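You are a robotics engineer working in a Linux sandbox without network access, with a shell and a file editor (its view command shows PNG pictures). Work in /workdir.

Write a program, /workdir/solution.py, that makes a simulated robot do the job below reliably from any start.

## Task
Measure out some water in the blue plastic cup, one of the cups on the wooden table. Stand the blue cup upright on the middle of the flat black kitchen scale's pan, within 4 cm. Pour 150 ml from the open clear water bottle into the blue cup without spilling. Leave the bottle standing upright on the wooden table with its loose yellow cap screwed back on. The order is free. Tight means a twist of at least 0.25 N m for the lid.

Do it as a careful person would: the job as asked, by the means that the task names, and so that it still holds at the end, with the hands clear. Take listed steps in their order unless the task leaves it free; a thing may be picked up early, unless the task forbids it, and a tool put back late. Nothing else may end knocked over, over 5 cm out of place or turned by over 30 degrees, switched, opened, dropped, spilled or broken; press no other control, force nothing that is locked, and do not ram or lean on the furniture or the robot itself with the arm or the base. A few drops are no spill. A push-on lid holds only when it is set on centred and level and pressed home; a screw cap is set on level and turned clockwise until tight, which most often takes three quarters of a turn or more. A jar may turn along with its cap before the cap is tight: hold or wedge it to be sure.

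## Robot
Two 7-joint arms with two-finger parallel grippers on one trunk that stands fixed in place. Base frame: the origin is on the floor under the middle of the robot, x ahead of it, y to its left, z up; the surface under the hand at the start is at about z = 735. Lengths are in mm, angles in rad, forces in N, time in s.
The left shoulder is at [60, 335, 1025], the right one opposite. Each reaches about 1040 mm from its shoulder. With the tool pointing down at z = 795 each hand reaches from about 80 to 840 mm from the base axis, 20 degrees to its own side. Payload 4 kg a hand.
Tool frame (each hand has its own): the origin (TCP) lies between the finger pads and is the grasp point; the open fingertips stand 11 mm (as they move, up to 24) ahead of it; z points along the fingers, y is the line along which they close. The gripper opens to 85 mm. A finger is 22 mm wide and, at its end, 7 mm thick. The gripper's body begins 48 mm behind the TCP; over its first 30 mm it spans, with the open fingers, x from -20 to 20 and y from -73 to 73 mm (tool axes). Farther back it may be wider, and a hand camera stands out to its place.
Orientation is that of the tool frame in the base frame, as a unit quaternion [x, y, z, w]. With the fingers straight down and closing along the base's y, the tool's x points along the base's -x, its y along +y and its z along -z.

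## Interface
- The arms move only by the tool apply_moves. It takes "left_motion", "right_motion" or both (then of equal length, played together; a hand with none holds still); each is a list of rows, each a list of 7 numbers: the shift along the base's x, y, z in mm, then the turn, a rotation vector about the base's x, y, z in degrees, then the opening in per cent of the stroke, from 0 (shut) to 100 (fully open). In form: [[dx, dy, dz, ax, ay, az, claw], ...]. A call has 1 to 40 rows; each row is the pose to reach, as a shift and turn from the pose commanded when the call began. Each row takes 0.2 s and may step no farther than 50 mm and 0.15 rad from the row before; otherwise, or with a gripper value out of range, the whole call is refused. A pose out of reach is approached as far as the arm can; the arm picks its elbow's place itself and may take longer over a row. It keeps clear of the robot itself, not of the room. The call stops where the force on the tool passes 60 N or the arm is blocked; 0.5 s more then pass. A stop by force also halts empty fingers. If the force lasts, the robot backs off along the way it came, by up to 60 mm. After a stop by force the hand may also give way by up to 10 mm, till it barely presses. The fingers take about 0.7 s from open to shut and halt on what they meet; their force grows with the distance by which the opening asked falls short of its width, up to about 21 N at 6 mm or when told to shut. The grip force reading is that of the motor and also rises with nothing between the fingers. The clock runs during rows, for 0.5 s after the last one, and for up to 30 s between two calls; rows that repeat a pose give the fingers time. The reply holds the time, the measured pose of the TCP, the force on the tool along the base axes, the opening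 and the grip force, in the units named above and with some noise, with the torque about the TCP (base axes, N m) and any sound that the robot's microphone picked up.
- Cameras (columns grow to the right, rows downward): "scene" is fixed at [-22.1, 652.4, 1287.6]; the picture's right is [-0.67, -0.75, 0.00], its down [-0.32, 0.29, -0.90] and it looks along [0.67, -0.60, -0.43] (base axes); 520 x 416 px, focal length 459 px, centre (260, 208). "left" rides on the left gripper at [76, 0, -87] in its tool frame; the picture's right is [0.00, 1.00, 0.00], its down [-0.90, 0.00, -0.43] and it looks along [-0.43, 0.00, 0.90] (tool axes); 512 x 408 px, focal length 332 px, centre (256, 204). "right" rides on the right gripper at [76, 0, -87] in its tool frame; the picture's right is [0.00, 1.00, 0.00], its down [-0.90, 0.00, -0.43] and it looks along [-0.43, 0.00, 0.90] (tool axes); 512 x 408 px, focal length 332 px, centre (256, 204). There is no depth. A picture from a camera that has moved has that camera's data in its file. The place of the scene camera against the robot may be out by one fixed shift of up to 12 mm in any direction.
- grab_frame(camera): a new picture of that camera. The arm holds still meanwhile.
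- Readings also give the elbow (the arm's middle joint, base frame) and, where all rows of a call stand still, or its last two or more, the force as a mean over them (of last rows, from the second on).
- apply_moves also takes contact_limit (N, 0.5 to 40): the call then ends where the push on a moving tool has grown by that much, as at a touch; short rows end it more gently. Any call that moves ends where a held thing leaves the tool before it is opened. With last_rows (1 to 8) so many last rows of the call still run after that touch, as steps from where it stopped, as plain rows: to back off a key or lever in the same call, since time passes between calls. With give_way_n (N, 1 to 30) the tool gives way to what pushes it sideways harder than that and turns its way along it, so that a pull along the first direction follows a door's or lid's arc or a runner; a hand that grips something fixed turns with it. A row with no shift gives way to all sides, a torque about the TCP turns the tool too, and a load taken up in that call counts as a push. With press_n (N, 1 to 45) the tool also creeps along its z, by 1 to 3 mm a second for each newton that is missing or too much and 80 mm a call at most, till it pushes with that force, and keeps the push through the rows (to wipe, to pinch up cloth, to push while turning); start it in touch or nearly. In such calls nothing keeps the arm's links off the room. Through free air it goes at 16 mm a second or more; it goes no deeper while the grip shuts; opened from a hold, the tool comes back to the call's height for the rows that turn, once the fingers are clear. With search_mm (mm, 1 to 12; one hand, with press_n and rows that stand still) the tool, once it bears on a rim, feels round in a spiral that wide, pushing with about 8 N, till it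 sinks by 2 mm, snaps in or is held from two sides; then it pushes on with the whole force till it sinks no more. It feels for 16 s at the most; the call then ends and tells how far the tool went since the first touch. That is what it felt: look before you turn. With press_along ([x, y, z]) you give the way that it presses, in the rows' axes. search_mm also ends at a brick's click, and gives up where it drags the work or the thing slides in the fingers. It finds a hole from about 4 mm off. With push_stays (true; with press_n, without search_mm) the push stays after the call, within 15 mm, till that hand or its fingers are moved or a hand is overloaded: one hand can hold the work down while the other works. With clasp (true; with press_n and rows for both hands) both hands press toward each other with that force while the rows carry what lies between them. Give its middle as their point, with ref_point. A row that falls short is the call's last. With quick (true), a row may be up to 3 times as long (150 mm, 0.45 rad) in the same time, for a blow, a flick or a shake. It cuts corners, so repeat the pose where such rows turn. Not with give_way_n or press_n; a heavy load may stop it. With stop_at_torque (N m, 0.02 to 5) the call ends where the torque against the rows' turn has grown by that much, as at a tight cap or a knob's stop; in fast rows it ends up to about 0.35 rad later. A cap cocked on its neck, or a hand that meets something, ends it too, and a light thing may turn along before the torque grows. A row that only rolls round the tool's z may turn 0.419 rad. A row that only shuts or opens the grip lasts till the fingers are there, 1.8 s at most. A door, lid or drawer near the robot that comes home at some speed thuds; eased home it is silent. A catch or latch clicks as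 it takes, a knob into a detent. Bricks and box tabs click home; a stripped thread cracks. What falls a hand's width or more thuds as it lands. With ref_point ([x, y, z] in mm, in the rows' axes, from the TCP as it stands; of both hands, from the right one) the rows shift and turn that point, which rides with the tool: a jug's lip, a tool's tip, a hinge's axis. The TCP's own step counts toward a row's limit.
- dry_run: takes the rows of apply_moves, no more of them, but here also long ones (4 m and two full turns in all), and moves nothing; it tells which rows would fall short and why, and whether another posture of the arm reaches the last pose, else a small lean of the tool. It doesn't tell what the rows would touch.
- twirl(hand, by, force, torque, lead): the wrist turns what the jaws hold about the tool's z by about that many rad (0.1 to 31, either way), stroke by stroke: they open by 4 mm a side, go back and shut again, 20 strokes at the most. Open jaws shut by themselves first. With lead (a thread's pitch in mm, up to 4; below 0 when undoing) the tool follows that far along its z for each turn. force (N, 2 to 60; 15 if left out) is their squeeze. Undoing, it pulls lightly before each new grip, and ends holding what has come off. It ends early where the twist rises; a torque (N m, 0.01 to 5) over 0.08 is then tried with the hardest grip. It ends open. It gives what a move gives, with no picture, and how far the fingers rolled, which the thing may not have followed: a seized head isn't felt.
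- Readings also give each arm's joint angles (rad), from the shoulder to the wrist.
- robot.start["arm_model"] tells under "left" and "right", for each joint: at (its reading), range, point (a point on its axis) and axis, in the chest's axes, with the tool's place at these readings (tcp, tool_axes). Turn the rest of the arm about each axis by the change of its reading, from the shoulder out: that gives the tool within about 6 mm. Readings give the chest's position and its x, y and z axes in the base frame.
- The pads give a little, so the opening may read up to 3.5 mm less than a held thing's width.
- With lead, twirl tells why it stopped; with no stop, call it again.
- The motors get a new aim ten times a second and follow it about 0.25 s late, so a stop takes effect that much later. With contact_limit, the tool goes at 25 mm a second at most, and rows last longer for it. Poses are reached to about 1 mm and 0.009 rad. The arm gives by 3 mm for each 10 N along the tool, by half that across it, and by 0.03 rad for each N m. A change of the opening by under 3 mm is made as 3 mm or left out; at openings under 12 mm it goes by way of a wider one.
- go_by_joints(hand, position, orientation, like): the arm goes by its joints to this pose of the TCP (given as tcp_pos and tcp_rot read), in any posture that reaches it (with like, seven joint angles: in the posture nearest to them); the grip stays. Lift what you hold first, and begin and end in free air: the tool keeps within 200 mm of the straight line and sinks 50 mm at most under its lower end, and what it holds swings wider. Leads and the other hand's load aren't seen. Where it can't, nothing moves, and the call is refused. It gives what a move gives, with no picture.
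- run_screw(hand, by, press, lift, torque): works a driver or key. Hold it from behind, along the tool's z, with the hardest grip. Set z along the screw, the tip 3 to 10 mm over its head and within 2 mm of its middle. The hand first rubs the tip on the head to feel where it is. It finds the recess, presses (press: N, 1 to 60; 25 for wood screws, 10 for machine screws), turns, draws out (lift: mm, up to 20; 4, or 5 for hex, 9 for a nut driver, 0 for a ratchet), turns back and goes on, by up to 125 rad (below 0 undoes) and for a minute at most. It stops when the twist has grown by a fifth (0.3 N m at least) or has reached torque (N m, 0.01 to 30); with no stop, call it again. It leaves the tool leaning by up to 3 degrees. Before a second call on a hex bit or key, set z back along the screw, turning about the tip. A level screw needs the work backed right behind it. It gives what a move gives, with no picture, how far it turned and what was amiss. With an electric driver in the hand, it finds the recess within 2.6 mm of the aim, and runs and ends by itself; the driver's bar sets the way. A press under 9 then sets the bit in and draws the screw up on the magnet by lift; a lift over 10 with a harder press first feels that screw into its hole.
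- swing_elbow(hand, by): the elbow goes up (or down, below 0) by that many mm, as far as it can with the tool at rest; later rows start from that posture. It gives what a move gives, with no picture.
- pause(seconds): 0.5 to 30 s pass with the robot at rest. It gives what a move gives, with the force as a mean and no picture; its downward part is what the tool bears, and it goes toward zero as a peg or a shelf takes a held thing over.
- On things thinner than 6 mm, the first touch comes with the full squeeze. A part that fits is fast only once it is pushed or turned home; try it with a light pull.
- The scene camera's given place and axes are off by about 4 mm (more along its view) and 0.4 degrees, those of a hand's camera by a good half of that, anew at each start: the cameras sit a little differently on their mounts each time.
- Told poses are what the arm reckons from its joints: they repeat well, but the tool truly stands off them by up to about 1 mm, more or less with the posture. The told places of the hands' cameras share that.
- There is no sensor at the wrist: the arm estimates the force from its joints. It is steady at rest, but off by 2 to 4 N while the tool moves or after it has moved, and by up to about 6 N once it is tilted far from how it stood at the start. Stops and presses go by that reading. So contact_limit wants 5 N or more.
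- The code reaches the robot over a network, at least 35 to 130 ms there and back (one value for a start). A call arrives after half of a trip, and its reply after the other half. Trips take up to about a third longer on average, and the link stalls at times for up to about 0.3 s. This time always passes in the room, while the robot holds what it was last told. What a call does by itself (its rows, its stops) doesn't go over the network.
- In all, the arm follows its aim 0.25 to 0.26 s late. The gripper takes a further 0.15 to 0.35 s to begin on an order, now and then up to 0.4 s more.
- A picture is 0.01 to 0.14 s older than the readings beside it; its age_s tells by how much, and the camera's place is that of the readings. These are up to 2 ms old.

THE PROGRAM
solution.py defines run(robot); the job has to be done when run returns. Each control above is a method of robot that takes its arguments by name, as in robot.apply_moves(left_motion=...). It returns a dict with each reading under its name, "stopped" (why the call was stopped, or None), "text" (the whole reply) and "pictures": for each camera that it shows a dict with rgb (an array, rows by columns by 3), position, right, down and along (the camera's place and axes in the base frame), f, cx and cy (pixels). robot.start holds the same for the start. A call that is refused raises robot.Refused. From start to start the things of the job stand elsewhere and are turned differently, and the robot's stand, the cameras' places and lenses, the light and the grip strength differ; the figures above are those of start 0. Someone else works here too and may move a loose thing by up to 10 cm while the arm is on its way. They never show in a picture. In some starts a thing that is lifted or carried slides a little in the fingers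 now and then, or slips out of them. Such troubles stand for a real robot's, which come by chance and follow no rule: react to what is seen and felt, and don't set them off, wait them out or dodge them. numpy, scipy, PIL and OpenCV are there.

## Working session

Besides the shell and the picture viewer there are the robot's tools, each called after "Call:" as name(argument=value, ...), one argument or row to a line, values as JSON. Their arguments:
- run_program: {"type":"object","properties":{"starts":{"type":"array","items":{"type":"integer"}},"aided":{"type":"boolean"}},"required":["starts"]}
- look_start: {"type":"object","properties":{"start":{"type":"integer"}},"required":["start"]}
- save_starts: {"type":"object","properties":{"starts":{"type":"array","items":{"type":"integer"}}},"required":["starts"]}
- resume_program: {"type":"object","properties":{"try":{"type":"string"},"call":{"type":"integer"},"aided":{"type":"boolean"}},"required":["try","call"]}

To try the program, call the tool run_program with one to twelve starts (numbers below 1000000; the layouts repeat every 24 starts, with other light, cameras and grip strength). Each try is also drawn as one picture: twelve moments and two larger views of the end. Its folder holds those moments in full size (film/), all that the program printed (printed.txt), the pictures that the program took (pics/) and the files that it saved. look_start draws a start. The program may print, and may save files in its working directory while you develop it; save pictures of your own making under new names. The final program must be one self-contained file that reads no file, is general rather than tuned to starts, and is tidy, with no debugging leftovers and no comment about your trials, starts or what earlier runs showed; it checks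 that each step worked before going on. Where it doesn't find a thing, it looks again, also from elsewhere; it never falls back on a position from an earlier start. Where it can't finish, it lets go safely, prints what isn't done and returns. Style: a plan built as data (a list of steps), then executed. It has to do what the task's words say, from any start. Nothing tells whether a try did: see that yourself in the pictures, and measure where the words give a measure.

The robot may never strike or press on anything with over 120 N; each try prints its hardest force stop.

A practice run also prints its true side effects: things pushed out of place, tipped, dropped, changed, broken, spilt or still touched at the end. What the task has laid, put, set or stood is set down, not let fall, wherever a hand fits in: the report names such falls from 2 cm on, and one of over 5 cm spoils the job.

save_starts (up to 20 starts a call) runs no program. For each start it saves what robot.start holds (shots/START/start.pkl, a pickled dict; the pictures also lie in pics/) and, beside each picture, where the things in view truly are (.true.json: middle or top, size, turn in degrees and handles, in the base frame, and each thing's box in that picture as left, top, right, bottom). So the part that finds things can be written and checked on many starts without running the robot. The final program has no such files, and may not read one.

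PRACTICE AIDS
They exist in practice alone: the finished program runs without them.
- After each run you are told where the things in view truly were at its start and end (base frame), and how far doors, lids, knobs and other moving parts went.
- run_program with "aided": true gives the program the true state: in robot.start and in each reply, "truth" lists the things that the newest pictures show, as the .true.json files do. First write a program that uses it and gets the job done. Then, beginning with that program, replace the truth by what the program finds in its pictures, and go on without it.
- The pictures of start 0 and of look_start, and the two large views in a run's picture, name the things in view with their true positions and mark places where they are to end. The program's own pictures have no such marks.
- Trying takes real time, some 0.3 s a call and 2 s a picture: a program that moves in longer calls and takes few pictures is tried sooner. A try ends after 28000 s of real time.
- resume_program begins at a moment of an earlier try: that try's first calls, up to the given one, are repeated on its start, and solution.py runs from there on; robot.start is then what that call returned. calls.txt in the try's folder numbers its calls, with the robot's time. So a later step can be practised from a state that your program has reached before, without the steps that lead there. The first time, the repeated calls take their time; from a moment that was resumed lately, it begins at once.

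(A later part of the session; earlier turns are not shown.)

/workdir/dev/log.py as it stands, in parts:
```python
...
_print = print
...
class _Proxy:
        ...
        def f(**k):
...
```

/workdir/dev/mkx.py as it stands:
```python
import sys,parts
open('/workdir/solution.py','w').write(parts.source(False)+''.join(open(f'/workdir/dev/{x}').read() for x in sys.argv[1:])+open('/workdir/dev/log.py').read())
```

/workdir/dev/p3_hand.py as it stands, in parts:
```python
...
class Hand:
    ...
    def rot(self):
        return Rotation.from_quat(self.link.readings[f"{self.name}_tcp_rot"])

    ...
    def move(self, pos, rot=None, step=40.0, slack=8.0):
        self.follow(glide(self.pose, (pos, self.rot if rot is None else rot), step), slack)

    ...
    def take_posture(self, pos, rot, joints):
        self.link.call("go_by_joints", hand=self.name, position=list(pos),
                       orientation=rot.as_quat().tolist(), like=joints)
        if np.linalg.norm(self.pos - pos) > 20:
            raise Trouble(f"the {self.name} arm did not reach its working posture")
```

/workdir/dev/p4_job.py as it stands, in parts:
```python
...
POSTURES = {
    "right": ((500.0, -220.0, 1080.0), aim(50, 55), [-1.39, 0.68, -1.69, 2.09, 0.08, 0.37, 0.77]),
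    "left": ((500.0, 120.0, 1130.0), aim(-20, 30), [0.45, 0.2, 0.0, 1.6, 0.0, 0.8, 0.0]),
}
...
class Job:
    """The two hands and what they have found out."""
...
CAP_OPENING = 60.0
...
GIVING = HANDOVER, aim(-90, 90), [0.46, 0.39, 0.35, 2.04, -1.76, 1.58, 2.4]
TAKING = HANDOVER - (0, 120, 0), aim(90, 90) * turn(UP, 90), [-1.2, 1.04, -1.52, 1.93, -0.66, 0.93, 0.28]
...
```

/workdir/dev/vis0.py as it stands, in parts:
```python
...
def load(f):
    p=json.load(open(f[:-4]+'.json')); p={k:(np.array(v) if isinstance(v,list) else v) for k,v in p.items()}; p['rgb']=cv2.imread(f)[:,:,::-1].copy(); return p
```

Call:
run_program(
  starts=[112,113,114,115,116,117,118,119,120,121],
)

```text
start 112: the program ran to its end; ended at 273 s after 240 calls; force stops 0; side effects: none; picture: runs/035_start112/film.png
truly, at the start (base frame, mm): blue plastic cup middle [797.0, 156.0, 795.0], turned 63.0 degrees; kitchen scale pan top [738.0, -70.0, 753.0], turned -90.0 degrees; water bottle middle [525.0, -52.0, 841.0], turned -63.0 degrees; wooden table extension top [664.0, -210.0, 735.0], turned -90.0 degrees; round file middle [384.0, -264.0, 747.0], turned -78.0 degrees; cup marked SPARE middle [610.0, 100.0, 795.0], turned -90.0 degrees; kitchen scale tare button middle [634.0, -125.0, 754.0], slid to -0.0 (shut 0.0, open 2.0); sponge middle [620.0, -230.0, 751.0]; lid middle [500.0, 20.0, 741.0], turned -90.0 degrees; angle bracket middle [400.0, 60.0, 750.0], turned -65.0 degrees; enable button middle [455.0, 524.0, 853.0], slid to -0.0 (shut 0.0, open 4.0)
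truly, at the end (base frame, mm): blue plastic cup middle [740.0, -73.0, 813.0], turned 35.0 degrees; kitchen scale pan top [738.0, -70.0, 753.0], turned -90.0 degrees; water bottle middle [474.0, -130.0, 841.0], turned -63.0 degrees; wooden table extension top [664.0, -210.0, 735.0], turned -90.0 degrees; lid middle [474.0, -130.0, 945.0], turned 137.0 degrees; cup marked SPARE middle [610.0, 100.0, 795.0], turned -90.0 degrees; cup marked SCREWS middle [440.0, -480.0, 795.0], turned -90.0 degrees; kitchen scale tare button middle [634.0, -125.0, 754.0], slid to -0.0 (shut 0.0, open 2.0); kitchen scale middle [720.0, -70.0, 744.0], turned -90.0 degrees; circuit board middle [610.0, -400.0, 741.0], turned -90.0 degrees; sponge middle [620.0, -230.0, 751.0]; round file middle [384.0, -264.0, 747.0], turned -78.0 degrees; soldering iron middle [753.0, -360.0, 784.0], turned -90.0 degrees
truly, parts that move: kitchen scale tare button slides from 0 (shut) to 2 (open) mm: -0 at the start, -0 to -0 on the way, -0 at the end; enable button slides from 0 (shut) to 4 (open) mm: -0 at the start, -0 to -0 on the way, -0 at the end; station power switch turns from -10 (shut) to 10 (open) degrees: -10 at the start, -10 to -10 on the way, -10 at the end; temperature dial turns from 0 (shut) to 270 (open) degrees: 0 at the start, 0 to 0 on the way, 0 at the end
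The cap is on the bottle and the cup holds 148 g of water.

start 113: the program ran to its end; ended at 307 s after 253 calls; force stops 0; side effects: none; picture: runs/035_start113/film.png
truly, at the start (base frame, mm): blue plastic cup middle [944.0, 153.0, 795.0], turned -89.0 degrees; kitchen scale pan top [738.0, -70.0, 753.0], turned -90.0 degrees; water bottle middle [378.0, -78.0, 841.0], turned -73.0 degrees; wooden table extension top [664.0, -210.0, 735.0], turned -90.0 degrees; cup marked SPARE middle [610.0, 100.0, 795.0], turned -90.0 degrees; angle bracket middle [400.0, 60.0, 750.0], turned -65.0 degrees; lid middle [500.0, 20.0, 741.0], turned -90.0 degrees; round file middle [384.0, -264.0, 747.0], turned -78.0 degrees
truly, at the end (base frame, mm): blue plastic cup middle [743.0, -72.0, 813.0], turned -110.0 degrees; kitchen scale pan top [738.0, -70.0, 753.0], turned -90.0 degrees; water bottle middle [476.0, -126.0, 841.0], turned -65.0 degrees; wooden table extension top [664.0, -210.0, 735.0], turned -90.0 degrees; lid middle [476.0, -126.0, 945.0], turned 17.0 degrees; cup marked SPARE middle [610.0, 100.0, 795.0], turned -90.0 degrees; cup marked SCREWS middle [440.0, -480.0, 795.0], turned -90.0 degrees; kitchen scale tare button middle [634.0, -125.0, 754.0], slid to -0.0 (shut 0.0, open 2.0); kitchen scale middle [720.0, -70.0, 744.0], turned -90.0 degrees; circuit board middle [610.0, -400.0, 741.0], turned -90.0 degrees; sponge middle [620.0, -230.0, 751.0]; round file middle [384.0, -264.0, 747.0], turned -78.0 degrees; soldering iron middle [753.0, -360.0, 784.0], turned -90.0 degrees; angle bracket middle [400.0, 60.0, 750.0], turned -65.0 degrees
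truly, parts that move: kitchen scale tare button slides from 0 (shut) to 2 (open) mm: -0 at the start, -0 to -0 on the way, -0 at the end; station power switch turns from -10 (shut) to 10 (open) degrees: -10 at the start, -10 to -10 on the way, -10 at the end
The cap is on the bottle and the cup holds 152 g of water.

start 114: the program ran to its end; ended at 277 s after 269 calls; force stops 0; side effects: none; picture: runs/035_start114/film.png
truly, at the start (base frame, mm): blue plastic cup middle [935.0, 200.0, 795.0], turned -17.0 degrees; kitchen scale pan top [788.0, -70.0, 753.0], turned -90.0 degrees; water bottle middle [424.0, -51.0, 841.0], turned -53.0 degrees; wooden table extension top [714.0, -210.0, 735.0], turned -90.0 degrees; round file middle [434.0, -264.0, 747.0], turned -78.0 degrees; lid middle [550.0, 20.0, 741.0], turned -90.0 degrees; angle bracket middle [450.0, 60.0, 750.0], turned -65.0 degrees
truly, at the end (base frame, mm): blue plastic cup middle [787.0, -72.0, 813.0], turned -50.0 degrees; water bottle middle [486.0, -117.0, 841.0], turned -61.0 degrees; wooden table extension top [714.0, -210.0, 735.0], turned -90.0 degrees; lid middle [486.0, -117.0, 945.0], turned -1.0 degrees; cup marked SPARE middle [660.0, 100.0, 795.0], turned -90.0 degrees; cup marked SCREWS middle [490.0, -480.0, 795.0], turned -90.0 degrees; kitchen scale tare button middle [684.0, -125.0, 754.0], slid to -0.0 (shut 0.0, open 2.0); kitchen scale middle [770.0, -70.0, 744.0], turned -90.0 degrees; round file middle [434.0, -264.0, 747.0], turned -78.0 degrees; circuit board middle [660.0, -400.0, 741.0], turned -90.0 degrees; sponge middle [670.0, -230.0, 751.0]; angle bracket middle [450.0, 60.0, 750.0], turned -65.0 degrees
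truly, parts that move: kitchen scale tare button slides from 0 (shut) to 2 (open) mm: -0 at the start, -0 to -0 on the way, -0 at the end; station power switch turns from -10 (shut) to 10 (open) degrees: -10 at the start, -10 to -10 on the way, -10 at the end; temperature dial turns from 0 (shut) to 270 (open) degrees: 0 at the start, 0 to 0 on the way, 0 at the end
Could not pick up the cap: stopped in row 13 (left hand): the held thing left the tool; the commanded pose is now the measured one
The cap is on the bottle and the cup holds 150 g of water.

start 115: the program ran to its end; ended at 285 s after 263 calls; force stops 0; side effects: none; picture: runs/035_start115/film.png
truly, at the start (base frame, mm): blue plastic cup middle [630.0, 282.0, 795.0], turned -95.0 degrees; kitchen scale pan top [738.0, -70.0, 753.0], turned -90.0 degrees; water bottle middle [486.0, -183.0, 841.0], turned -12.0 degrees; wooden table extension top [664.0, -210.0, 735.0], turned -90.0 degrees; round file middle [384.0, -264.0, 747.0], turned -78.0 degrees; cup marked SPARE middle [610.0, 100.0, 795.0], turned -90.0 degrees; angle bracket middle [400.0, 60.0, 750.0], turned -65.0 degrees; cup marked SCREWS middle [440.0, -480.0, 795.0], turned -90.0 degrees; sponge middle [620.0, -230.0, 751.0]; lid middle [500.0, 20.0, 741.0], turned -90.0 degrees; kitchen scale tare button middle [634.0, -125.0, 754.0], slid to -0.0 (shut 0.0, open 2.0)
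truly, at the end (base frame, mm): blue plastic cup middle [749.0, -77.0, 813.0], turned -156.0 degrees; kitchen scale pan top [738.0, -70.0, 753.0], turned -90.0 degrees; water bottle middle [476.0, -126.0, 841.0], turned -42.0 degrees; wooden table extension top [664.0, -210.0, 735.0], turned -90.0 degrees; lid middle [476.0, -126.0, 945.0], turned 138.0 degrees; cup marked SPARE middle [610.0, 100.0, 795.0], turned -90.0 degrees; cup marked SCREWS middle [440.0, -480.0, 795.0], turned -90.0 degrees; kitchen scale tare button middle [634.0, -125.0, 754.0], slid to -0.0 (shut 0.0, open 2.0); kitchen scale middle [720.0, -70.0, 744.0], turned -90.0 degrees; circuit board middle [610.0, -400.0, 741.0], turned -90.0 degrees; sponge middle [620.0, -230.0, 751.0]; round file middle [384.0, -264.0, 747.0], turned -78.0 degrees; soldering iron middle [753.0, -360.0, 784.0], turned -90.0 degrees; angle bracket middle [400.0, 60.0, 750.0], turned -65.0 degrees
truly, parts that move: kitchen scale tare button slides from 0 (shut) to 2 (open) mm: -0 at the start, -0 to -0 on the way, -0 at the end; enable button slides from 0 (shut) to 4 (open) mm: -0 at the start, -0 to -0 on the way, -0 at the end; cabinet mains switch turns from -10 (shut) to 10 (open) degrees: 10 at the start, 10 to 10 on the way, 10 at the end; temperature dial turns from 0 (shut) to 270 (open) degrees: 0 at the start, 0 to 0 on the way, 0 at the end
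The cap is on the bottle and the cup holds 152 g of water.

start 116: the program ran to its end; ended at 292 s after 264 calls; force stops 0; side effects: none; picture: runs/035_start116/film.png
truly, at the start (base frame, mm): blue plastic cup middle [659.0, 350.0, 795.0], turned -25.0 degrees; kitchen scale pan top [738.0, 30.0, 753.0], turned -90.0 degrees; water bottle middle [539.0, 3.0, 841.0], turned 155.0 degrees; wooden table extension top [664.0, -110.0, 735.0], turned -90.0 degrees; angle bracket middle [400.0, 160.0, 750.0], turned -65.0 degrees; cup marked SPARE middle [610.0, 200.0, 795.0], turned -90.0 degrees; round file middle [384.0, -164.0, 747.0], turned -78.0 degrees; lid middle [500.0, 120.0, 741.0], turned -90.0 degrees; sponge middle [620.0, -130.0, 751.0]; kitchen scale tare button middle [634.0, -25.0, 754.0], slid to -0.0 (shut 0.0, open 2.0); cup marked SCREWS middle [440.0, -380.0, 795.0], turned -90.0 degrees
truly, at the end (base frame, mm): blue plastic cup middle [742.0, 28.0, 813.0], turned -74.0 degrees; kitchen scale pan top [738.0, 30.0, 753.0], turned -90.0 degrees; water bottle middle [572.0, -15.0, 841.0], turned 148.0 degrees; wooden table extension top [664.0, -110.0, 735.0], turned -90.0 degrees; lid middle [572.0, -15.0, 945.0], turned 127.0 degrees; cup marked SCREWS middle [440.0, -380.0, 795.0], turned -90.0 degrees; cup marked SPARE middle [610.0, 200.0, 795.0], turned -90.0 degrees; kitchen scale tare button middle [634.0, -25.0, 754.0], slid to -0.0 (shut 0.0, open 2.0); kitchen scale middle [720.0, 30.0, 744.0], turned -90.0 degrees; circuit board middle [610.0, -300.0, 741.0], turned -90.0 degrees; steel parts dish middle [600.0, -500.0, 757.0], turned -90.0 degrees; sponge middle [620.0, -130.0, 751.0]; soldering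 iron middle [753.0, -260.0, 784.0], turned -90.0 degrees
truly, parts that move: kitchen scale tare button slides from 0 (shut) to 2 (open) mm: -0 at the start, -0 to -0 on the way, -0 at the end; enable button slides from 0 (shut) to 4 (open) mm: -0 at the start, -0 to -0 on the way, -0 at the end; cabinet mains switch turns from -10 (shut) to 10 (open) degrees: 10 at the start, 10 to 10 on the way, 10 at the end
The cap is on the bottle and the cup holds 151 g of water.

start 117: the program ran to its end; ended at 281 s after 245 calls; force stops 0; side effects: none; picture: runs/035_start117/film.png
truly, at the start (base frame, mm): blue plastic cup middle [700.0, 350.0, 795.0], turned 33.0 degrees; kitchen scale pan top [788.0, 30.0, 753.0], turned -90.0 degrees; water bottle middle [590.0, -8.0, 841.0], turned -155.0 degrees; wooden table extension top [714.0, -110.0, 735.0], turned -90.0 degrees; round file middle [434.0, -164.0, 747.0], turned -78.0 degrees; cup marked SCREWS middle [490.0, -380.0, 795.0], turned -90.0 degrees; angle bracket middle [450.0, 160.0, 750.0], turned -65.0 degrees; sponge middle [670.0, -130.0, 751.0]; cup marked SPARE middle [660.0, 200.0, 795.0], turned -90.0 degrees; lid middle [550.0, 120.0, 741.0], turned -90.0 degrees; circuit board middle [660.0, -300.0, 741.0], turned -90.0 degrees
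truly, at the end (base frame, mm): blue plastic cup middle [787.0, 34.0, 813.0], turned -22.0 degrees; water bottle middle [559.0, -34.0, 841.0], turned -152.0 degrees; wooden table extension top [714.0, -110.0, 735.0], turned -90.0 degrees; lid middle [559.0, -34.0, 945.0], turned 136.0 degrees; cup marked SCREWS middle [490.0, -380.0, 795.0], turned -90.0 degrees; cup marked SPARE middle [660.0, 200.0, 795.0], turned -90.0 degrees; kitchen scale tare button middle [684.0, -25.0, 754.0], slid to -0.0 (shut 0.0, open 2.0); kitchen scale middle [770.0, 30.0, 744.0], turned -90.0 degrees; circuit board middle [660.0, -300.0, 741.0], turned -90.0 degrees; sponge middle [670.0, -130.0, 751.0]; steel parts dish middle [650.0, -500.0, 757.0], turned -90.0 degrees; round file middle [434.0, -164.0, 747.0], turned -78.0 degrees; angle bracket middle [450.0, 160.0, 750.0], turned -65.0 degrees
truly, parts that move: kitchen scale tare button slides from 0 (shut) to 2 (open) mm: -0 at the start, -0 to -0 on the way, -0 at the end; enable button slides from 0 (shut) to 4 (open) mm: -0 at the start, -0 to -0 on the way, -0 at the end; cabinet mains switch turns from -10 (shut) to 10 (open) degrees: 10 at the start, 10 to 10 on the way, 10 at the end; temperature dial turns from 0 (shut) to 270 (open) degrees: 0 at the start, 0 to 0 on the way, 0 at the end; station power switch turns from -10 (shut) to 10 (open) degrees: -10 at the start, -10 to -10 on the way, -10 at the end
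The cap is on the bottle and the cup holds 147 g of water.

start 118: the program ran to its end; ended at 528 s after 442 calls; force stops 0; side effects: none; picture: runs/035_start118/film.png
truly, at the start (base frame, mm): blue plastic cup middle [710.0, 254.0, 795.0], turned 95.0 degrees; kitchen scale pan top [788.0, -70.0, 753.0], turned -90.0 degrees; water bottle middle [545.0, -182.0, 841.0], turned 122.0 degrees; wooden table extension top [714.0, -210.0, 735.0], turned -90.0 degrees; emergency stop button middle [575.0, 538.0, 1090.0], slid to 0.0 (shut 0.0, open 8.0); enable button middle [505.0, 524.0, 853.0], slid to -0.0 (shut 0.0, open 4.0); round file middle [434.0, -264.0, 747.0], turned -78.0 degrees; solder spool middle [398.0, 613.0, 750.0], turned -90.0 degrees; cup marked SCREWS middle [490.0, -480.0, 795.0], turned -90.0 degrees; cabinet mains switch middle [510.0, 523.0, 762.0], turned to 10.0 degrees (shut -10.0, open 10.0); sponge middle [670.0, -230.0, 751.0]
truly, at the end (base frame, mm): 
truly, parts that move: emergency stop button slides from 0 (shut) to 8 (open) mm: 0 at the start, 0 to 0 on the way, 0 at the end; enable button slides from 0 (shut) to 4 (open) mm: -0 at the start, -0 to -0 on the way, -0 at the end; cabinet mains switch turns from -10 (shut) to 10 (open) degrees: 10 at the start, 10 to 10 on the way, 10 at the end; kitchen scale tare button slides from 0 (shut) to 2 (open) mm: -0 at the start, -0 to -0 on the way, -0 at the end; station power switch turns from -10 (shut) to 10 (open) degrees: -10 at the start, -10 to -10 on the way, -10 at the end; temperature dial turns from 0 (shut) to 270 (open) degrees: 0 at the start, 0 to 0 on the way, 0 at the end
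Could not pick up the cap: stopped in row 7 (left hand): the held thing left the tool; the commanded pose is now the measured one
Could not pick up the cap: stopped in row 11 (left hand): the held thing left the tool; the commanded pose is now the measured one
Could not pick up the cap: stopped in row 8 (left hand): the held thing left the tool; the commanded pose is now the measured one
Could not pick up the cap: go_by_joints was refused: it found no way there; nothing moved
Could not pick up the cap: the bottle is not held
Could not pick up the cap: the hand that holds the bottle is in the way
Could not pick up the cap: the hand that holds the bottle is in the way
Could not pick up the cap: the hand that holds the bottle is in the way
Not done: pick up the cap; set the cap on the bottle; screw the cap tight; take the hands away; check the result

start 119: the program ran to its end; ended at 290 s after 272 calls; force stops 0; side effects: none; picture: runs/035_start119/film.png
truly, at the start (base frame, mm): blue plastic cup middle [849.0, 274.0, 795.0], turned 176.0 degrees; kitchen scale pan top [738.0, -70.0, 753.0], turned -90.0 degrees; water bottle middle [489.0, -291.0, 841.0], turned -115.0 degrees; wooden table extension top [664.0, -210.0, 735.0], turned -90.0 degrees; enable button middle [455.0, 524.0, 853.0], slid to -0.0 (shut 0.0, open 4.0); round file middle [384.0, -264.0, 747.0], turned -78.0 degrees; solder spool middle [348.0, 613.0, 750.0], turned -90.0 degrees; cabinet mains switch middle [460.0, 523.0, 762.0], turned to 10.0 degrees (shut -10.0, open 10.0); drive cabinet middle [657.0, 513.0, 905.0], turned -73.0 degrees; sponge middle [620.0, -230.0, 751.0]; kitchen scale tare button middle [634.0, -125.0, 754.0], slid to -0.0 (shut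 0.0, open 2.0); lid middle [500.0, 20.0, 741.0], turned -90.0 degrees; cup marked SCREWS middle [440.0, -480.0, 795.0], turned -90.0 degrees; angle bracket middle [400.0, 60.0, 750.0], turned -65.0 degrees; taped plastic cup middle [566.0, 694.0, 795.0], turned -90.0 degrees
truly, at the end (base frame, mm): blue plastic cup middle [740.0, -72.0, 813.0], turned 137.0 degrees; kitchen scale pan top [738.0, -70.0, 753.0], turned -90.0 degrees; water bottle middle [468.0, -130.0, 841.0], turned -134.0 degrees; wooden table extension top [664.0, -210.0, 735.0], turned -90.0 degrees; lid middle [468.0, -130.0, 945.0], turned 17.0 degrees; cup marked SPARE middle [610.0, 100.0, 795.0], turned -90.0 degrees; cup marked SCREWS middle [440.0, -480.0, 795.0], turned -90.0 degrees; kitchen scale tare button middle [634.0, -125.0, 754.0], slid to -0.0 (shut 0.0, open 2.0); kitchen scale middle [720.0, -70.0, 744.0], turned -90.0 degrees; circuit board middle [610.0, -400.0, 741.0], turned -90.0 degrees; sponge middle [620.0, -230.0, 751.0]; round file middle [384.0, -264.0, 747.0], turned -78.0 degrees; soldering iron middle [753.0, -360.0, 784.0], turned -90.0 degrees; angle bracket middle [400.0, 60.0, 750.0], turned -65.0 degrees
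truly, parts that move: enable button slides from 0 (shut) to 4 (open) mm: -0 at the start, -0 to -0 on the way, -0 at the end; cabinet mains switch turns from -10 (shut) to 10 (open) degrees: 10 at the start, 10 to 10 on the way, 10 at the end; kitchen scale tare button slides from 0 (shut) to 2 (open) mm: -0 at the start, -0 to -0 on the way, -0 at the end; station power switch turns from -10 (shut) to 10 (open) degrees: -10 at the start, -10 to -10 on the way, -10 at the end; temperature dial turns from 0 (shut) to 270 (open) degrees: 0 at the start, 0 to 0 on the way, 0 at the end
The cap is on the bottle and the cup holds 151 g of water.

start 120: the program ran to its end; ended at 289 s after 262 calls; force stops 0; side effects: none; picture: runs/035_start120/film.png
truly, at the start (base frame, mm): blue plastic cup middle [861.0, 275.0, 795.0], turned 162.0 degrees; kitchen scale pan top [838.0, -20.0, 753.0], turned -90.0 degrees; water bottle middle [523.0, 6.0, 841.0], turned -110.0 degrees; wooden table extension top [764.0, -160.0, 735.0], turned -90.0 degrees; round file middle [484.0, -214.0, 747.0], turned -78.0 degrees; enable button middle [555.0, 574.0, 853.0], slid to -0.0 (shut 0.0, open 4.0); angle bracket middle [500.0, 110.0, 750.0], turned -65.0 degrees; cup marked SPARE middle [710.0, 150.0, 795.0], turned -90.0 degrees; lid middle [600.0, 70.0, 741.0], turned -90.0 degrees
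truly, at the end (base frame, mm): blue plastic cup middle [841.0, -20.0, 813.0], turned 110.0 degrees; kitchen scale pan top [838.0, -20.0, 753.0], turned -90.0 degrees; water bottle middle [537.0, -68.0, 841.0], turned -115.0 degrees; wooden table extension top [764.0, -160.0, 735.0], turned -90.0 degrees; lid middle [537.0, -68.0, 945.0], turned 151.0 degrees; cup marked SCREWS middle [540.0, -430.0, 795.0], turned -90.0 degrees; cup marked SPARE middle [710.0, 150.0, 795.0], turned -90.0 degrees; kitchen scale tare button middle [734.0, -75.0, 754.0], slid to -0.0 (shut 0.0, open 2.0); kitchen scale middle [820.0, -20.0, 744.0], turned -90.0 degrees; round file middle [484.0, -214.0, 747.0], turned -78.0 degrees; sponge middle [720.0, -180.0, 751.0]; circuit board middle [710.0, -350.0, 741.0], turned -90.0 degrees; angle bracket middle [500.0, 110.0, 750.0], turned -65.0 degrees
truly, parts that move: enable button slides from 0 (shut) to 4 (open) mm: -0 at the start, -0 to -0 on the way, -0 at the end; kitchen scale tare button slides from 0 (shut) to 2 (open) mm: -0 at the start, -0 to -0 on the way, -0 at the end; cabinet mains switch turns from -10 (shut) to 10 (open) degrees: 10 at the start, 10 to 10 on the way, 10 at the end; temperature dial turns from 0 (shut) to 270 (open) degrees: 0 at the start, 0 to 0 on the way, 0 at the end; station power switch turns from -10 (shut) to 10 (open) degrees: -10 at the start, -10 to -10 on the way, -10 at the end
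Could not pick up the blue cup: it was lost from sight on the way in
The cap is on the bottle and the cup holds 146 g of water.

start 121: the program ran to its end; ended at 282 s after 263 calls; force stops 0; side effects: none; picture: runs/035_start121/film.png
truly, at the start (base frame, mm): blue plastic cup middle [957.0, 177.0, 795.0], turned 139.0 degrees; kitchen scale pan top [788.0, -70.0, 753.0], turned -90.0 degrees; water bottle middle [542.0, 108.0, 841.0], turned 132.0 degrees; wooden table extension top [714.0, -210.0, 735.0], turned -90.0 degrees; round file middle [434.0, -264.0, 747.0], turned -78.0 degrees; lid middle [550.0, 20.0, 741.0], turned -90.0 degrees; angle bracket middle [450.0, 60.0, 750.0], turned -65.0 degrees; emergency stop button middle [575.0, 538.0, 1090.0], slid to 0.0 (shut 0.0, open 8.0); kitchen scale tare button middle [684.0, -125.0, 754.0], slid to -0.0 (shut 0.0, open 2.0); sponge middle [670.0, -230.0, 751.0]; cup marked SPARE middle [660.0, 100.0, 795.0], turned -90.0 degrees
truly, at the end (base frame, mm): blue plastic cup middle [797.0, -80.0, 813.0], turned 103.0 degrees; kitchen scale pan top [788.0, -70.0, 753.0], turned -90.0 degrees; water bottle middle [486.0, -119.0, 841.0], turned 180.0 degrees; wooden table extension top [714.0, -210.0, 735.0], turned -90.0 degrees; lid middle [486.0, -119.0, 945.0], turned 14.0 degrees; cup marked SPARE middle [660.0, 100.0, 795.0], turned -90.0 degrees; cup marked SCREWS middle [490.0, -480.0, 795.0], turned -90.0 degrees; kitchen scale tare button middle [684.0, -125.0, 754.0], slid to -0.0 (shut 0.0, open 2.0); kitchen scale middle [770.0, -70.0, 744.0], turned -90.0 degrees; round file middle [434.0, -264.0, 747.0], turned -78.0 degrees; circuit board middle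 [660.0, -400.0, 741.0], turned -90.0 degrees; sponge middle [670.0, -230.0, 751.0]; angle bracket middle [450.0, 60.0, 750.0], turned -65.0 degrees
truly, parts that move: emergency stop button slides from 0 (shut) to 8 (open) mm: 0 at the start, 0 to 0 on the way, 0 at the end; kitchen scale tare button slides from 0 (shut) to 2 (open) mm: -0 at the start, -0 to -0 on the way, -0 at the end; cabinet mains switch turns from -10 (shut) to 10 (open) degrees: 10 at the start, 10 to 10 on the way, 10 at the end; temperature dial turns from 0 (shut) to 270 (open) degrees: 0 at the start, 0 to 0 on the way, 0 at the end
The cap is on the bottle and the cup holds 154 g of water.
```

View /workdir/runs/035_start118/film.png

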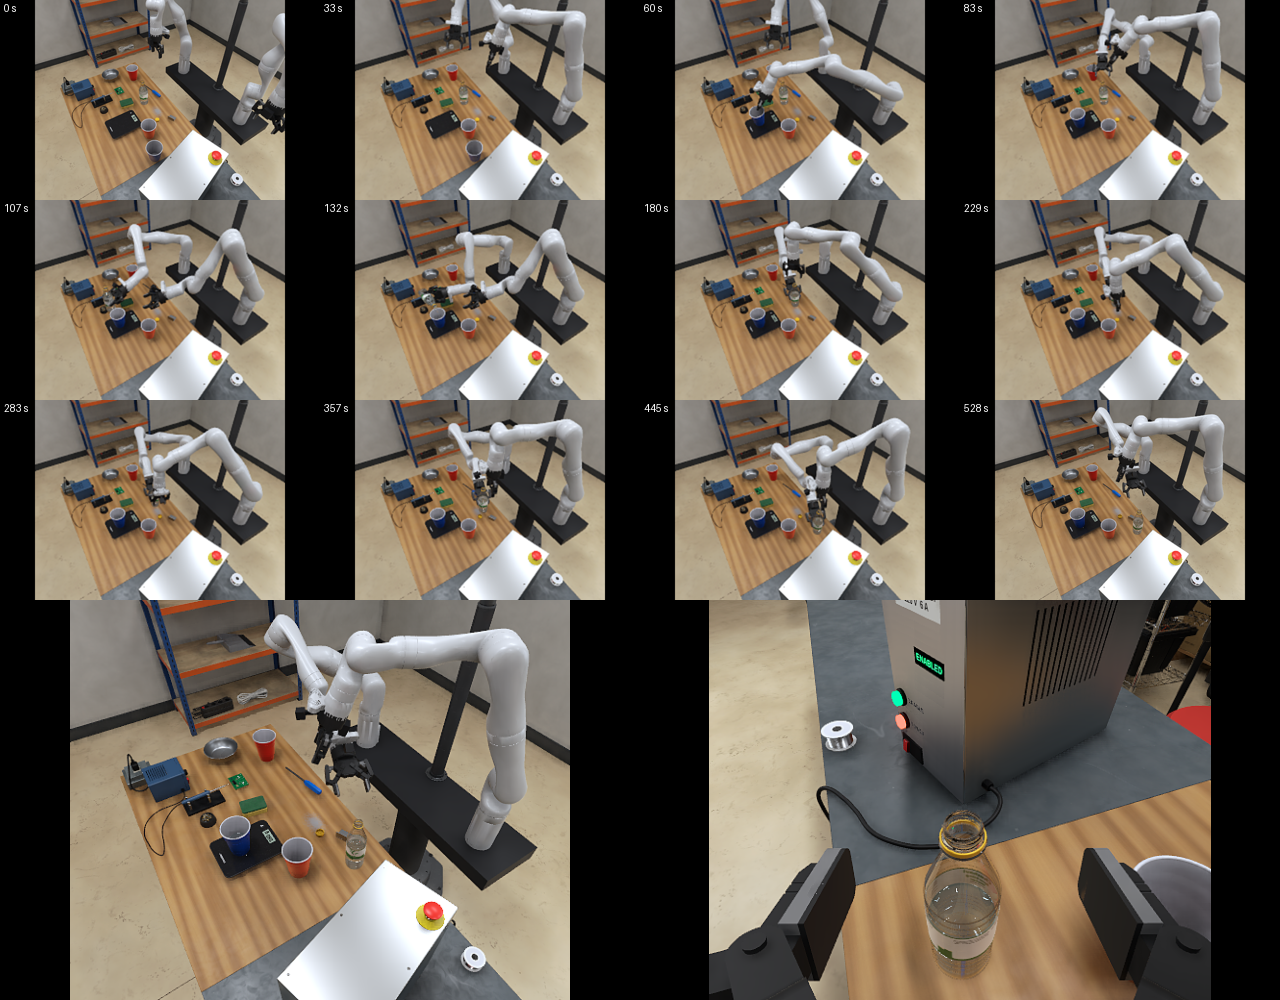

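```bash
cd /workdir/runs/035_start118; awk '$1>=185' calls.txt | cut -c1-60 | awk '{printf "%s:%s:%s  ", $1,$2,substr($4,1,5)} END{print ""}' | fold -w 220; ls pics/*.png | sed 's/pics.//; s/.png//' | tr '\n' ' ' | tail -c 900; cat pics/$(ls pics | tail -2 | head -1)
```

```text
185:156.7:grab_  186:157.9:apply  187:157.9:grab_  188:158.9:apply  189:159.0:grab_  190:160.0:apply  191:160.0:grab_  192:161.2:apply  193:161.3:grab_  194:162.5:apply  195:162.6:grab_  196:163.7:apply  197:163.8:grab_ 
 198:164.8:apply  199:168.8:apply  200:170.2:apply  201:172.1:apply  202:172.1:grab_  203:173.6:go_by  204:175.3:apply  205:179.8:apply  206:179.9:grab_  207:184.5:apply  208:189.0:apply  209:189.1:grab_  210:193.9:apply
  211:196.2:go_by  212:197.1:apply  213:197.2:grab_  214:197.6:dry_r  215:199.9:apply  216:200.0:grab_  217:200.8:apply  218:200.9:grab_  219:202.6:apply  220:202.6:grab_  221:203.8:apply  222:203.9:grab_  223:204.9:appl
y  224:205.0:grab_  225:207.1:apply  226:209.1:apply  227:215.2:apply  228:216.8:apply  229:220.5:apply  230:223.1:apply  231:225.5:go_by  232:226.3:apply  233:226.3:grab_  234:226.7:dry_r  235:229.1:apply  236:229.1:gra
b_  237:229.9:apply  238:229.9:grab_  239:231.6:apply  240:231.7:grab_  241:232.9:apply  242:232.9:grab_  243:234.0:apply  244:234.1:grab_  245:235.7:apply  246:238.3:apply  247:239.8:apply  248:241.2:apply  249:243.9:ap
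ply  250:246.4:go_by  251:247.1:apply  252:247.2:grab_  253:247.6:dry_r  254:250.0:apply  255:250.0:grab_  256:250.9:apply  257:251.0:grab_  258:252.6:apply  259:252.7:grab_  260:253.9:apply  261:254.0:grab_  262:255.0:a
pply  263:255.1:grab_  264:257.2:apply  265:259.3:apply  266:264.8:apply  267:265.9:apply  268:267.5:apply  269:271.0:apply  270:273.5:apply  271:276.4:go_by  272:277.2:apply  273:277.2:grab_  274:277.6:dry_r  275:282.8:
apply  276:282.8:grab_  277:283.6:apply  278:283.7:grab_  279:285.3:apply  280:285.4:grab_  281:286.6:apply  282:286.7:grab_  283:287.8:apply  284:287.8:grab_  285:289.5:apply  286:293.4:apply  287:295.0:apply  288:298.5
:apply  289:301.3:apply  290:302.1:apply  291:304.9:go_by  292:313.5:apply  293:319.6:apply  294:321.0:apply  295:324.9:apply  296:326.7:apply  297:332.1:apply  298:334.1:go_by  299:334.9:apply  300:334.9:grab_  301:335.
1:dry_r  302:337.9:apply  303:338.6:apply  304:338.7:grab_  305:340.1:apply  306:340.1:grab_  307:341.5:apply  308:341.5:grab_  309:342.8:apply  310:342.8:grab_  311:344.0:apply  312:344.1:grab_  313:345.3:apply  314:345
.4:grab_  315:347.5:apply  316:349.3:apply  317:351.9:apply  318:352.0:grab_  319:352.8:apply  320:352.9:grab_  321:354.1:apply  322:354.1:grab_  323:355.3:apply  324:355.4:grab_  325:356.6:apply  326:356.7:grab_  327:35
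7.4:apply  328:357.5:grab_  329:358.3:apply  330:358.3:grab_  331:359.5:apply  332:359.6:grab_  333:360.8:apply  334:360.8:grab_  335:362.0:apply  336:362.1:grab_  337:362.9:apply  338:367.1:apply  339:368.4:apply  340:3
70.3:apply  341:370.3:grab_  342:371.4:go_by  343:373.0:apply  344:377.6:apply  345:377.6:grab_  346:382.2:apply  347:386.7:apply  348:386.8:grab_  349:391.6:apply  350:394.6:go_by  351:395.5:apply  352:395.6:grab_  353:
395.9:dry_r  354:397.3:apply  355:400.8:apply  356:404.8:apply  357:406.9:go_by  358:408.0:apply  359:408.0:grab_  360:408.1:dry_r  361:412.1:apply  362:412.8:apply  363:412.9:grab_  364:414.1:apply  365:414.2:grab_  366
:415.4:apply  367:415.4:grab_  368:416.7:apply  369:416.7:grab_  370:417.9:apply  371:418.0:grab_  372:419.2:apply  373:419.2:grab_  374:421.1:apply  375:422.9:apply  376:423.9:apply  377:424.0:grab_  378:424.8:apply  37
9:424.9:grab_  380:425.7:apply  381:429.6:apply  382:431.0:apply  383:432.9:apply  384:432.9:grab_  385:434.7:go_by  386:436.3:apply  387:440.8:apply  388:440.9:grab_  389:445.5:apply  390:450.0:apply  391:450.1:grab_  3
92:454.8:apply  393:457.9:go_by  394:458.8:apply  395:458.9:grab_  396:459.3:dry_r  397:460.9:apply  398:464.5:apply  399:468.4:apply  400:470.2:go_by  401:471.2:apply  402:471.2:grab_  403:471.4:dry_r  404:475.5:apply  
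405:476.3:apply  406:476.3:grab_  407:477.7:apply  408:477.8:grab_  409:479.0:apply  410:479.1:grab_  411:480.3:apply  412:480.3:grab_  413:481.6:apply  414:481.6:grab_  415:482.9:apply  416:482.9:grab_  417:485.0:apply 
 418:486.8:apply  419:487.6:apply  420:487.7:grab_  421:488.5:apply  422:488.5:grab_  423:489.4:apply  424:493.5:apply  425:494.9:apply  426:496.7:apply  427:496.8:grab_  428:497.9:go_by  429:499.4:apply  430:504.0:apply
  431:504.0:grab_  432:508.6:apply  433:513.2:apply  434:513.2:grab_  435:518.0:apply  436:521.1:go_by  437:522.0:apply  438:522.1:grab_  439:522.5:dry_r  440:524.3:apply  441:527.9:apply  
ft 172_left 174_left 176_left 178_left 180_left 182_left 184_left 187_left 189_left 191_left 193_left 195_left 197_left 201_right 203_right 205_right 207_right 210_right 212_right 214_right 216_right 218_right 220_right 226_left 231_left 234_left 239_left 242_left 244_left 246_left 248_left 251_left 261_left 265_left 267_left 269_left 271_left 273_left 282_left 285_left 287_left 289_left 292_left 294_left 305_left 309_left 311_left 313_left 315_left 317_left 336_left 341_left 343_left 345_left 347_left 349_left 351_left 355_right 357_right 359_right 361_right 364_right 366_right 368_right 370_right 372_right 374_right 379_left 384_left 387_left 391_left 399_left 403_left 405_left 407_left 409_left 411_left 413_left 418_right 420_right 425_left 429_left 433_left 437_left 445_left 449_left 451_left 453_left 455_left 457_left 459_left 463_right 465_right 471_left 475_left 478_left 482_left {"position": [558.7, -20.0, 1232.7], "right": [-0.5831, -0.8125, -0.0022], "down": [-0.8087, 0.5801, 0.0972], "along": [-0.0777, 0.0584, -0.9953], "f": 331.6, "cx": 256.0, "cy": 204.0, "age_s": 0.121}
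```

```bash
cd /workdir/runs/035_start118; cat > /workdir/dev/pm.py <<'EOF'
import sys,json
from PIL import Image,ImageDraw
run=sys.argv[1]; cols=int(sys.argv[2]); sc=float(sys.argv[3]); names=sys.argv[4:]
w,h=int(512*sc),int(408*sc); m=Image.new('RGB',(w*cols,h*((len(names)+cols-1)//cols)))
for i,n in enumerate(names):
    if '_' not in n: n+='_left'
    a=Image.open(f'/workdir/runs/{run}/pics/{n}.png').resize((w,h),Image.LANCZOS); j=json.load(open(f'/workdir/runs/{run}/pics/{n}.json'))
    ImageDraw.Draw(a).text((3,3),n+' '+str([round(x) for x in j['position']]),fill='white'); m.paste(a,(w*(i%cols),h*(i//cols)))
m.save('/workdir/dev/g.png')
EOF
ls pics/*left.png | sed 's/pics.//; s/_left.png//' | tr '\n' ' ' | tail -c 420; echo; head -3 calls.txt
```

```text
066 068 070 072 075 099 101 102 108 111 114 117 120 123 126 130 133 136 139 142 145 148 151 153 155 157 159 161 163 165 167 170 172 174 176 178 180 182 184 187 189 191 193 195 197 226 231 234 239 242 244 246 248 251 261 265 267 269 271 273 282 285 287 289 292 294 305 309 311 313 315 317 336 341 343 345 347 349 351 379 384 387 391 399 403 405 407 409 411 413 425 429 433 437 445 449 451 453 455 457 459 471 475 478 482 
1 3.9 s apply_moves
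2 9.5 s go_by_joints
3 18.5 s go_by_joints
```

```bash
cd /workdir/dev; python3 pm.py 035_start118 4 0.62 239 248 261 271 282 292 305 315 317 336 379 399
```

```text
(no output)
```

View /workdir/dev/g.png

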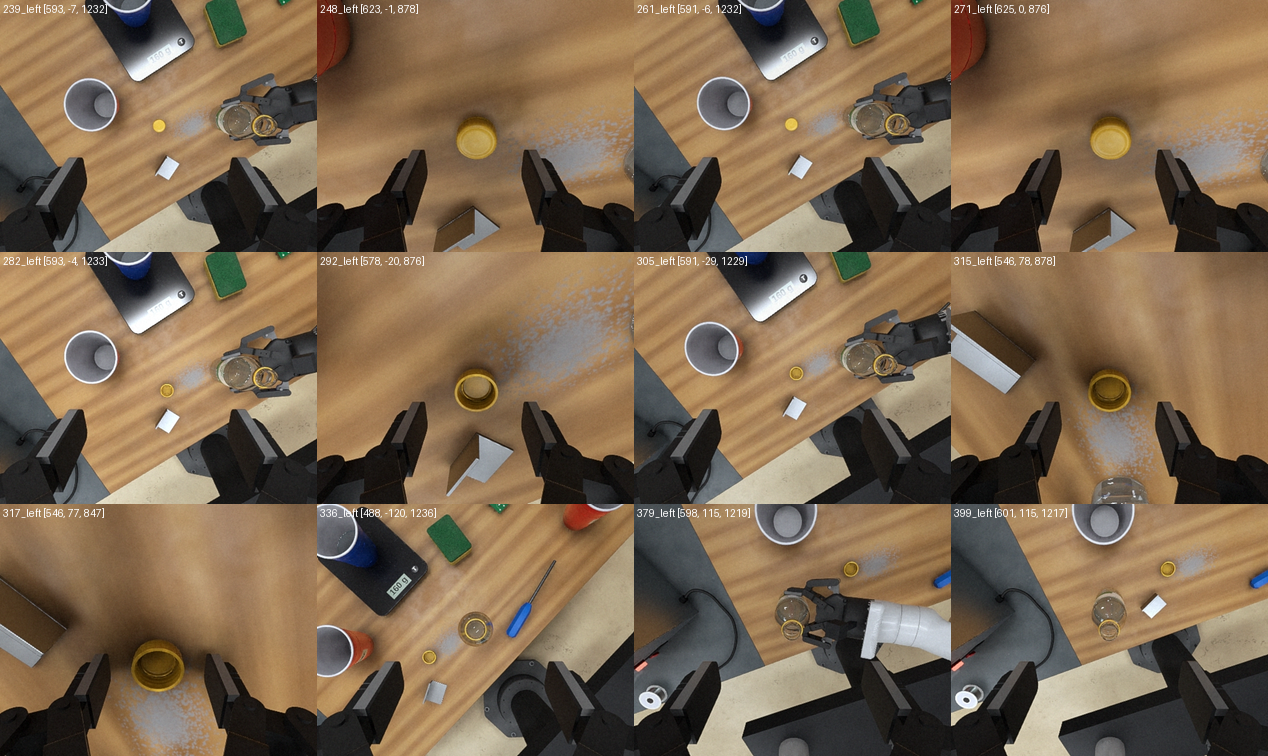

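```bash
cd /workdir/dev; cat > x11.py <<'EOF'
def run(robot):
    job=Job(robot); left,right=job.left,job.right; left.opening=0
    def q(h): return np.round(job.link.readings[h+'_joint angles'],2).tolist()
    _print('L',left.pos,left.rot.as_euler('ZYZ',degrees=True).round(),q('left'),left.gap); _print('R',right.pos,q('right'))
    _print([ (j.get('range')) for j in robot.start.get('arm_model',{}).get('left',{}).get('joints',[])] if 'arm_model' in robot.start else 'no model')
    def attempt(name,f):
        try: f(); _print(name,'ok',left.pos,q('left'),left.gap,'|',right.pos,q('right'),right.gap); return True
        except Trouble as e: _print(name,e); return False
    attempt('direct',lambda:left.take_posture(*GIVING))
    attempt('posture',lambda:left.take_posture(*POSTURES['left']))
    attempt('giving',lambda:left.take_posture(*GIVING))
    H=np.array([540.,-50,1100.])
    attempt('posture',lambda:left.take_posture(*POSTURES['left']))
    attempt('giving2',lambda:left.take_posture(H,*GIVING[1:]))
    right.opening=CAP_OPENING
    attempt('taking2',lambda:right.take_posture(H-(0,120,0),*TAKING[1:]))
    attempt('in',lambda:right.move(H-(0,60,0),TAKING[1],step=10))
    attempt('out',lambda:right.move(H-(0,120,0),TAKING[1],step=10))
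EOF
python3 mkx.py x11.py
```

```text
(no output)
```

Call:
resume_program(
  try="035_start118",
  call=289,
)

```text
start 118: the program ran to its end; ended at 325 s after 8 calls; force stops 0; side effects: water/cap is still touched; picture: runs/036_start118/film.png
truly, at the start (base frame, mm): blue plastic cup middle [710.0, 254.0, 795.0], turned 95.0 degrees; kitchen scale pan top [788.0, -70.0, 753.0], turned -90.0 degrees; water bottle middle [545.0, -182.0, 841.0], turned 122.0 degrees; wooden table extension top [714.0, -210.0, 735.0], turned -90.0 degrees; emergency stop button middle [575.0, 538.0, 1090.0], slid to 0.0 (shut 0.0, open 8.0); enable button middle [505.0, 524.0, 853.0], slid to -0.0 (shut 0.0, open 4.0); round file middle [434.0, -264.0, 747.0], turned -78.0 degrees; solder spool middle [398.0, 613.0, 750.0], turned -90.0 degrees; cup marked SCREWS middle [490.0, -480.0, 795.0], turned -90.0 degrees; cabinet mains switch middle [510.0, 523.0, 762.0], turned to 10.0 degrees (shut -10.0, open 10.0); sponge middle [670.0, -230.0, 751.0]
truly, at the end (base frame, mm): blue plastic cup middle [792.0, -72.0, 813.0], turned 31.0 degrees; water bottle middle [485.0, -119.0, 841.0], turned 137.0 degrees; wooden table extension top [714.0, -210.0, 735.0], turned -90.0 degrees; lid middle [540.0, -69.0, 1102.0], turned -1.0 degrees; cup marked SPARE middle [660.0, 100.0, 795.0], turned -90.0 degrees; round file middle [434.0, -264.0, 747.0], turned -78.0 degrees; sponge middle [670.0, -230.0, 751.0]; angle bracket middle [449.0, 61.0, 750.0], turned -65.0 degrees; kitchen scale middle [770.0, -70.0, 744.0], turned -90.0 degrees; cup marked SCREWS middle [490.0, -480.0, 795.0], turned -90.0 degrees; circuit board middle [660.0, -400.0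, 741.0], turned -90.0 degrees
truly, parts that move: emergency stop button slides from 0 (shut) to 8 (open) mm: 0 at the start, 0 to 0 on the way, 0 at the end; enable button slides from 0 (shut) to 4 (open) mm: -0 at the start, -0 to -0 on the way, -0 at the end; cabinet mains switch turns from -10 (shut) to 10 (open) degrees: 10 at the start, 10 to 10 on the way, 10 at the end; kitchen scale tare button slides from 0 (shut) to 2 (open) mm: -0 at the start, -0 to -0 on the way, -0 at the end
L [ 518.9    6.  1027.1] [170. 180. -80.] [0.79, 0.64, 0.38, 1.03, -0.22, 1.5, -1.69] 31.2
R [ 510.1 -336.  1125.9] [-1.32, 0.5, -1.55, 1.58, 0.2, 1.12, 0.62]
[]
direct go_by_joints was refused: it found no way there; nothing moved
posture ok [ 500.   120.3 1129.9] [0.66, 0.05, 0.19, 1.67, 0.07, 0.9, -0.16] 31.2 | [ 509.9 -334.9 1124.9] [-1.32, 0.5, -1.55, 1.58, 0.2, 1.11, 0.62] 84.8
giving ok [ 420.5  -50.3 1180.5] [0.43, 0.39, 0.31, 2.04, -1.76, 1.56, 2.4] 31.2 | [ 509.9 -334.9 1124.9] [-1.32, 0.5, -1.55, 1.58, 0.2, 1.11, 0.62] 84.8
posture go_by_joints was refused: it found no way there; nothing moved
giving2 ok [ 540.6  -49.6 1100.4] [0.33, 0.74, 0.29, 1.71, -1.78, 1.64, 2.41] 31.2 | [ 509.9 -334.9 1125. ] [-1.32, 0.5, -1.55, 1.58, 0.2, 1.11, 0.62] 84.8
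taking2 ok [ 540.2  -49.6 1100.6] [0.33, 0.74, 0.29, 1.71, -1.78, 1.64, 2.41] 31.2 | [ 540.4 -170.3 1100.2] [-0.92, 1.2, -1.28, 1.61, -0.55, 1.03, 0.33] 84.8
in ok [ 540.2  -49.7 1100.6] [0.33, 0.74, 0.29, 1.71, -1.78, 1.64, 2.41] 31.2 | [ 539.8 -110.1 1100.1] [-0.83, 1.2, -1.3, 1.67, -0.61, 0.87, 0.38] 60.0
out ok [ 540.1  -49.7 1100.7] [0.33, 0.74, 0.29, 1.71, -1.78, 1.64, 2.41] 31.2 | [ 540.1 -169.2 1099.8] [-0.92, 1.2, -1.27, 1.61, -0.56, 1.02, 0.34] 60.0
```

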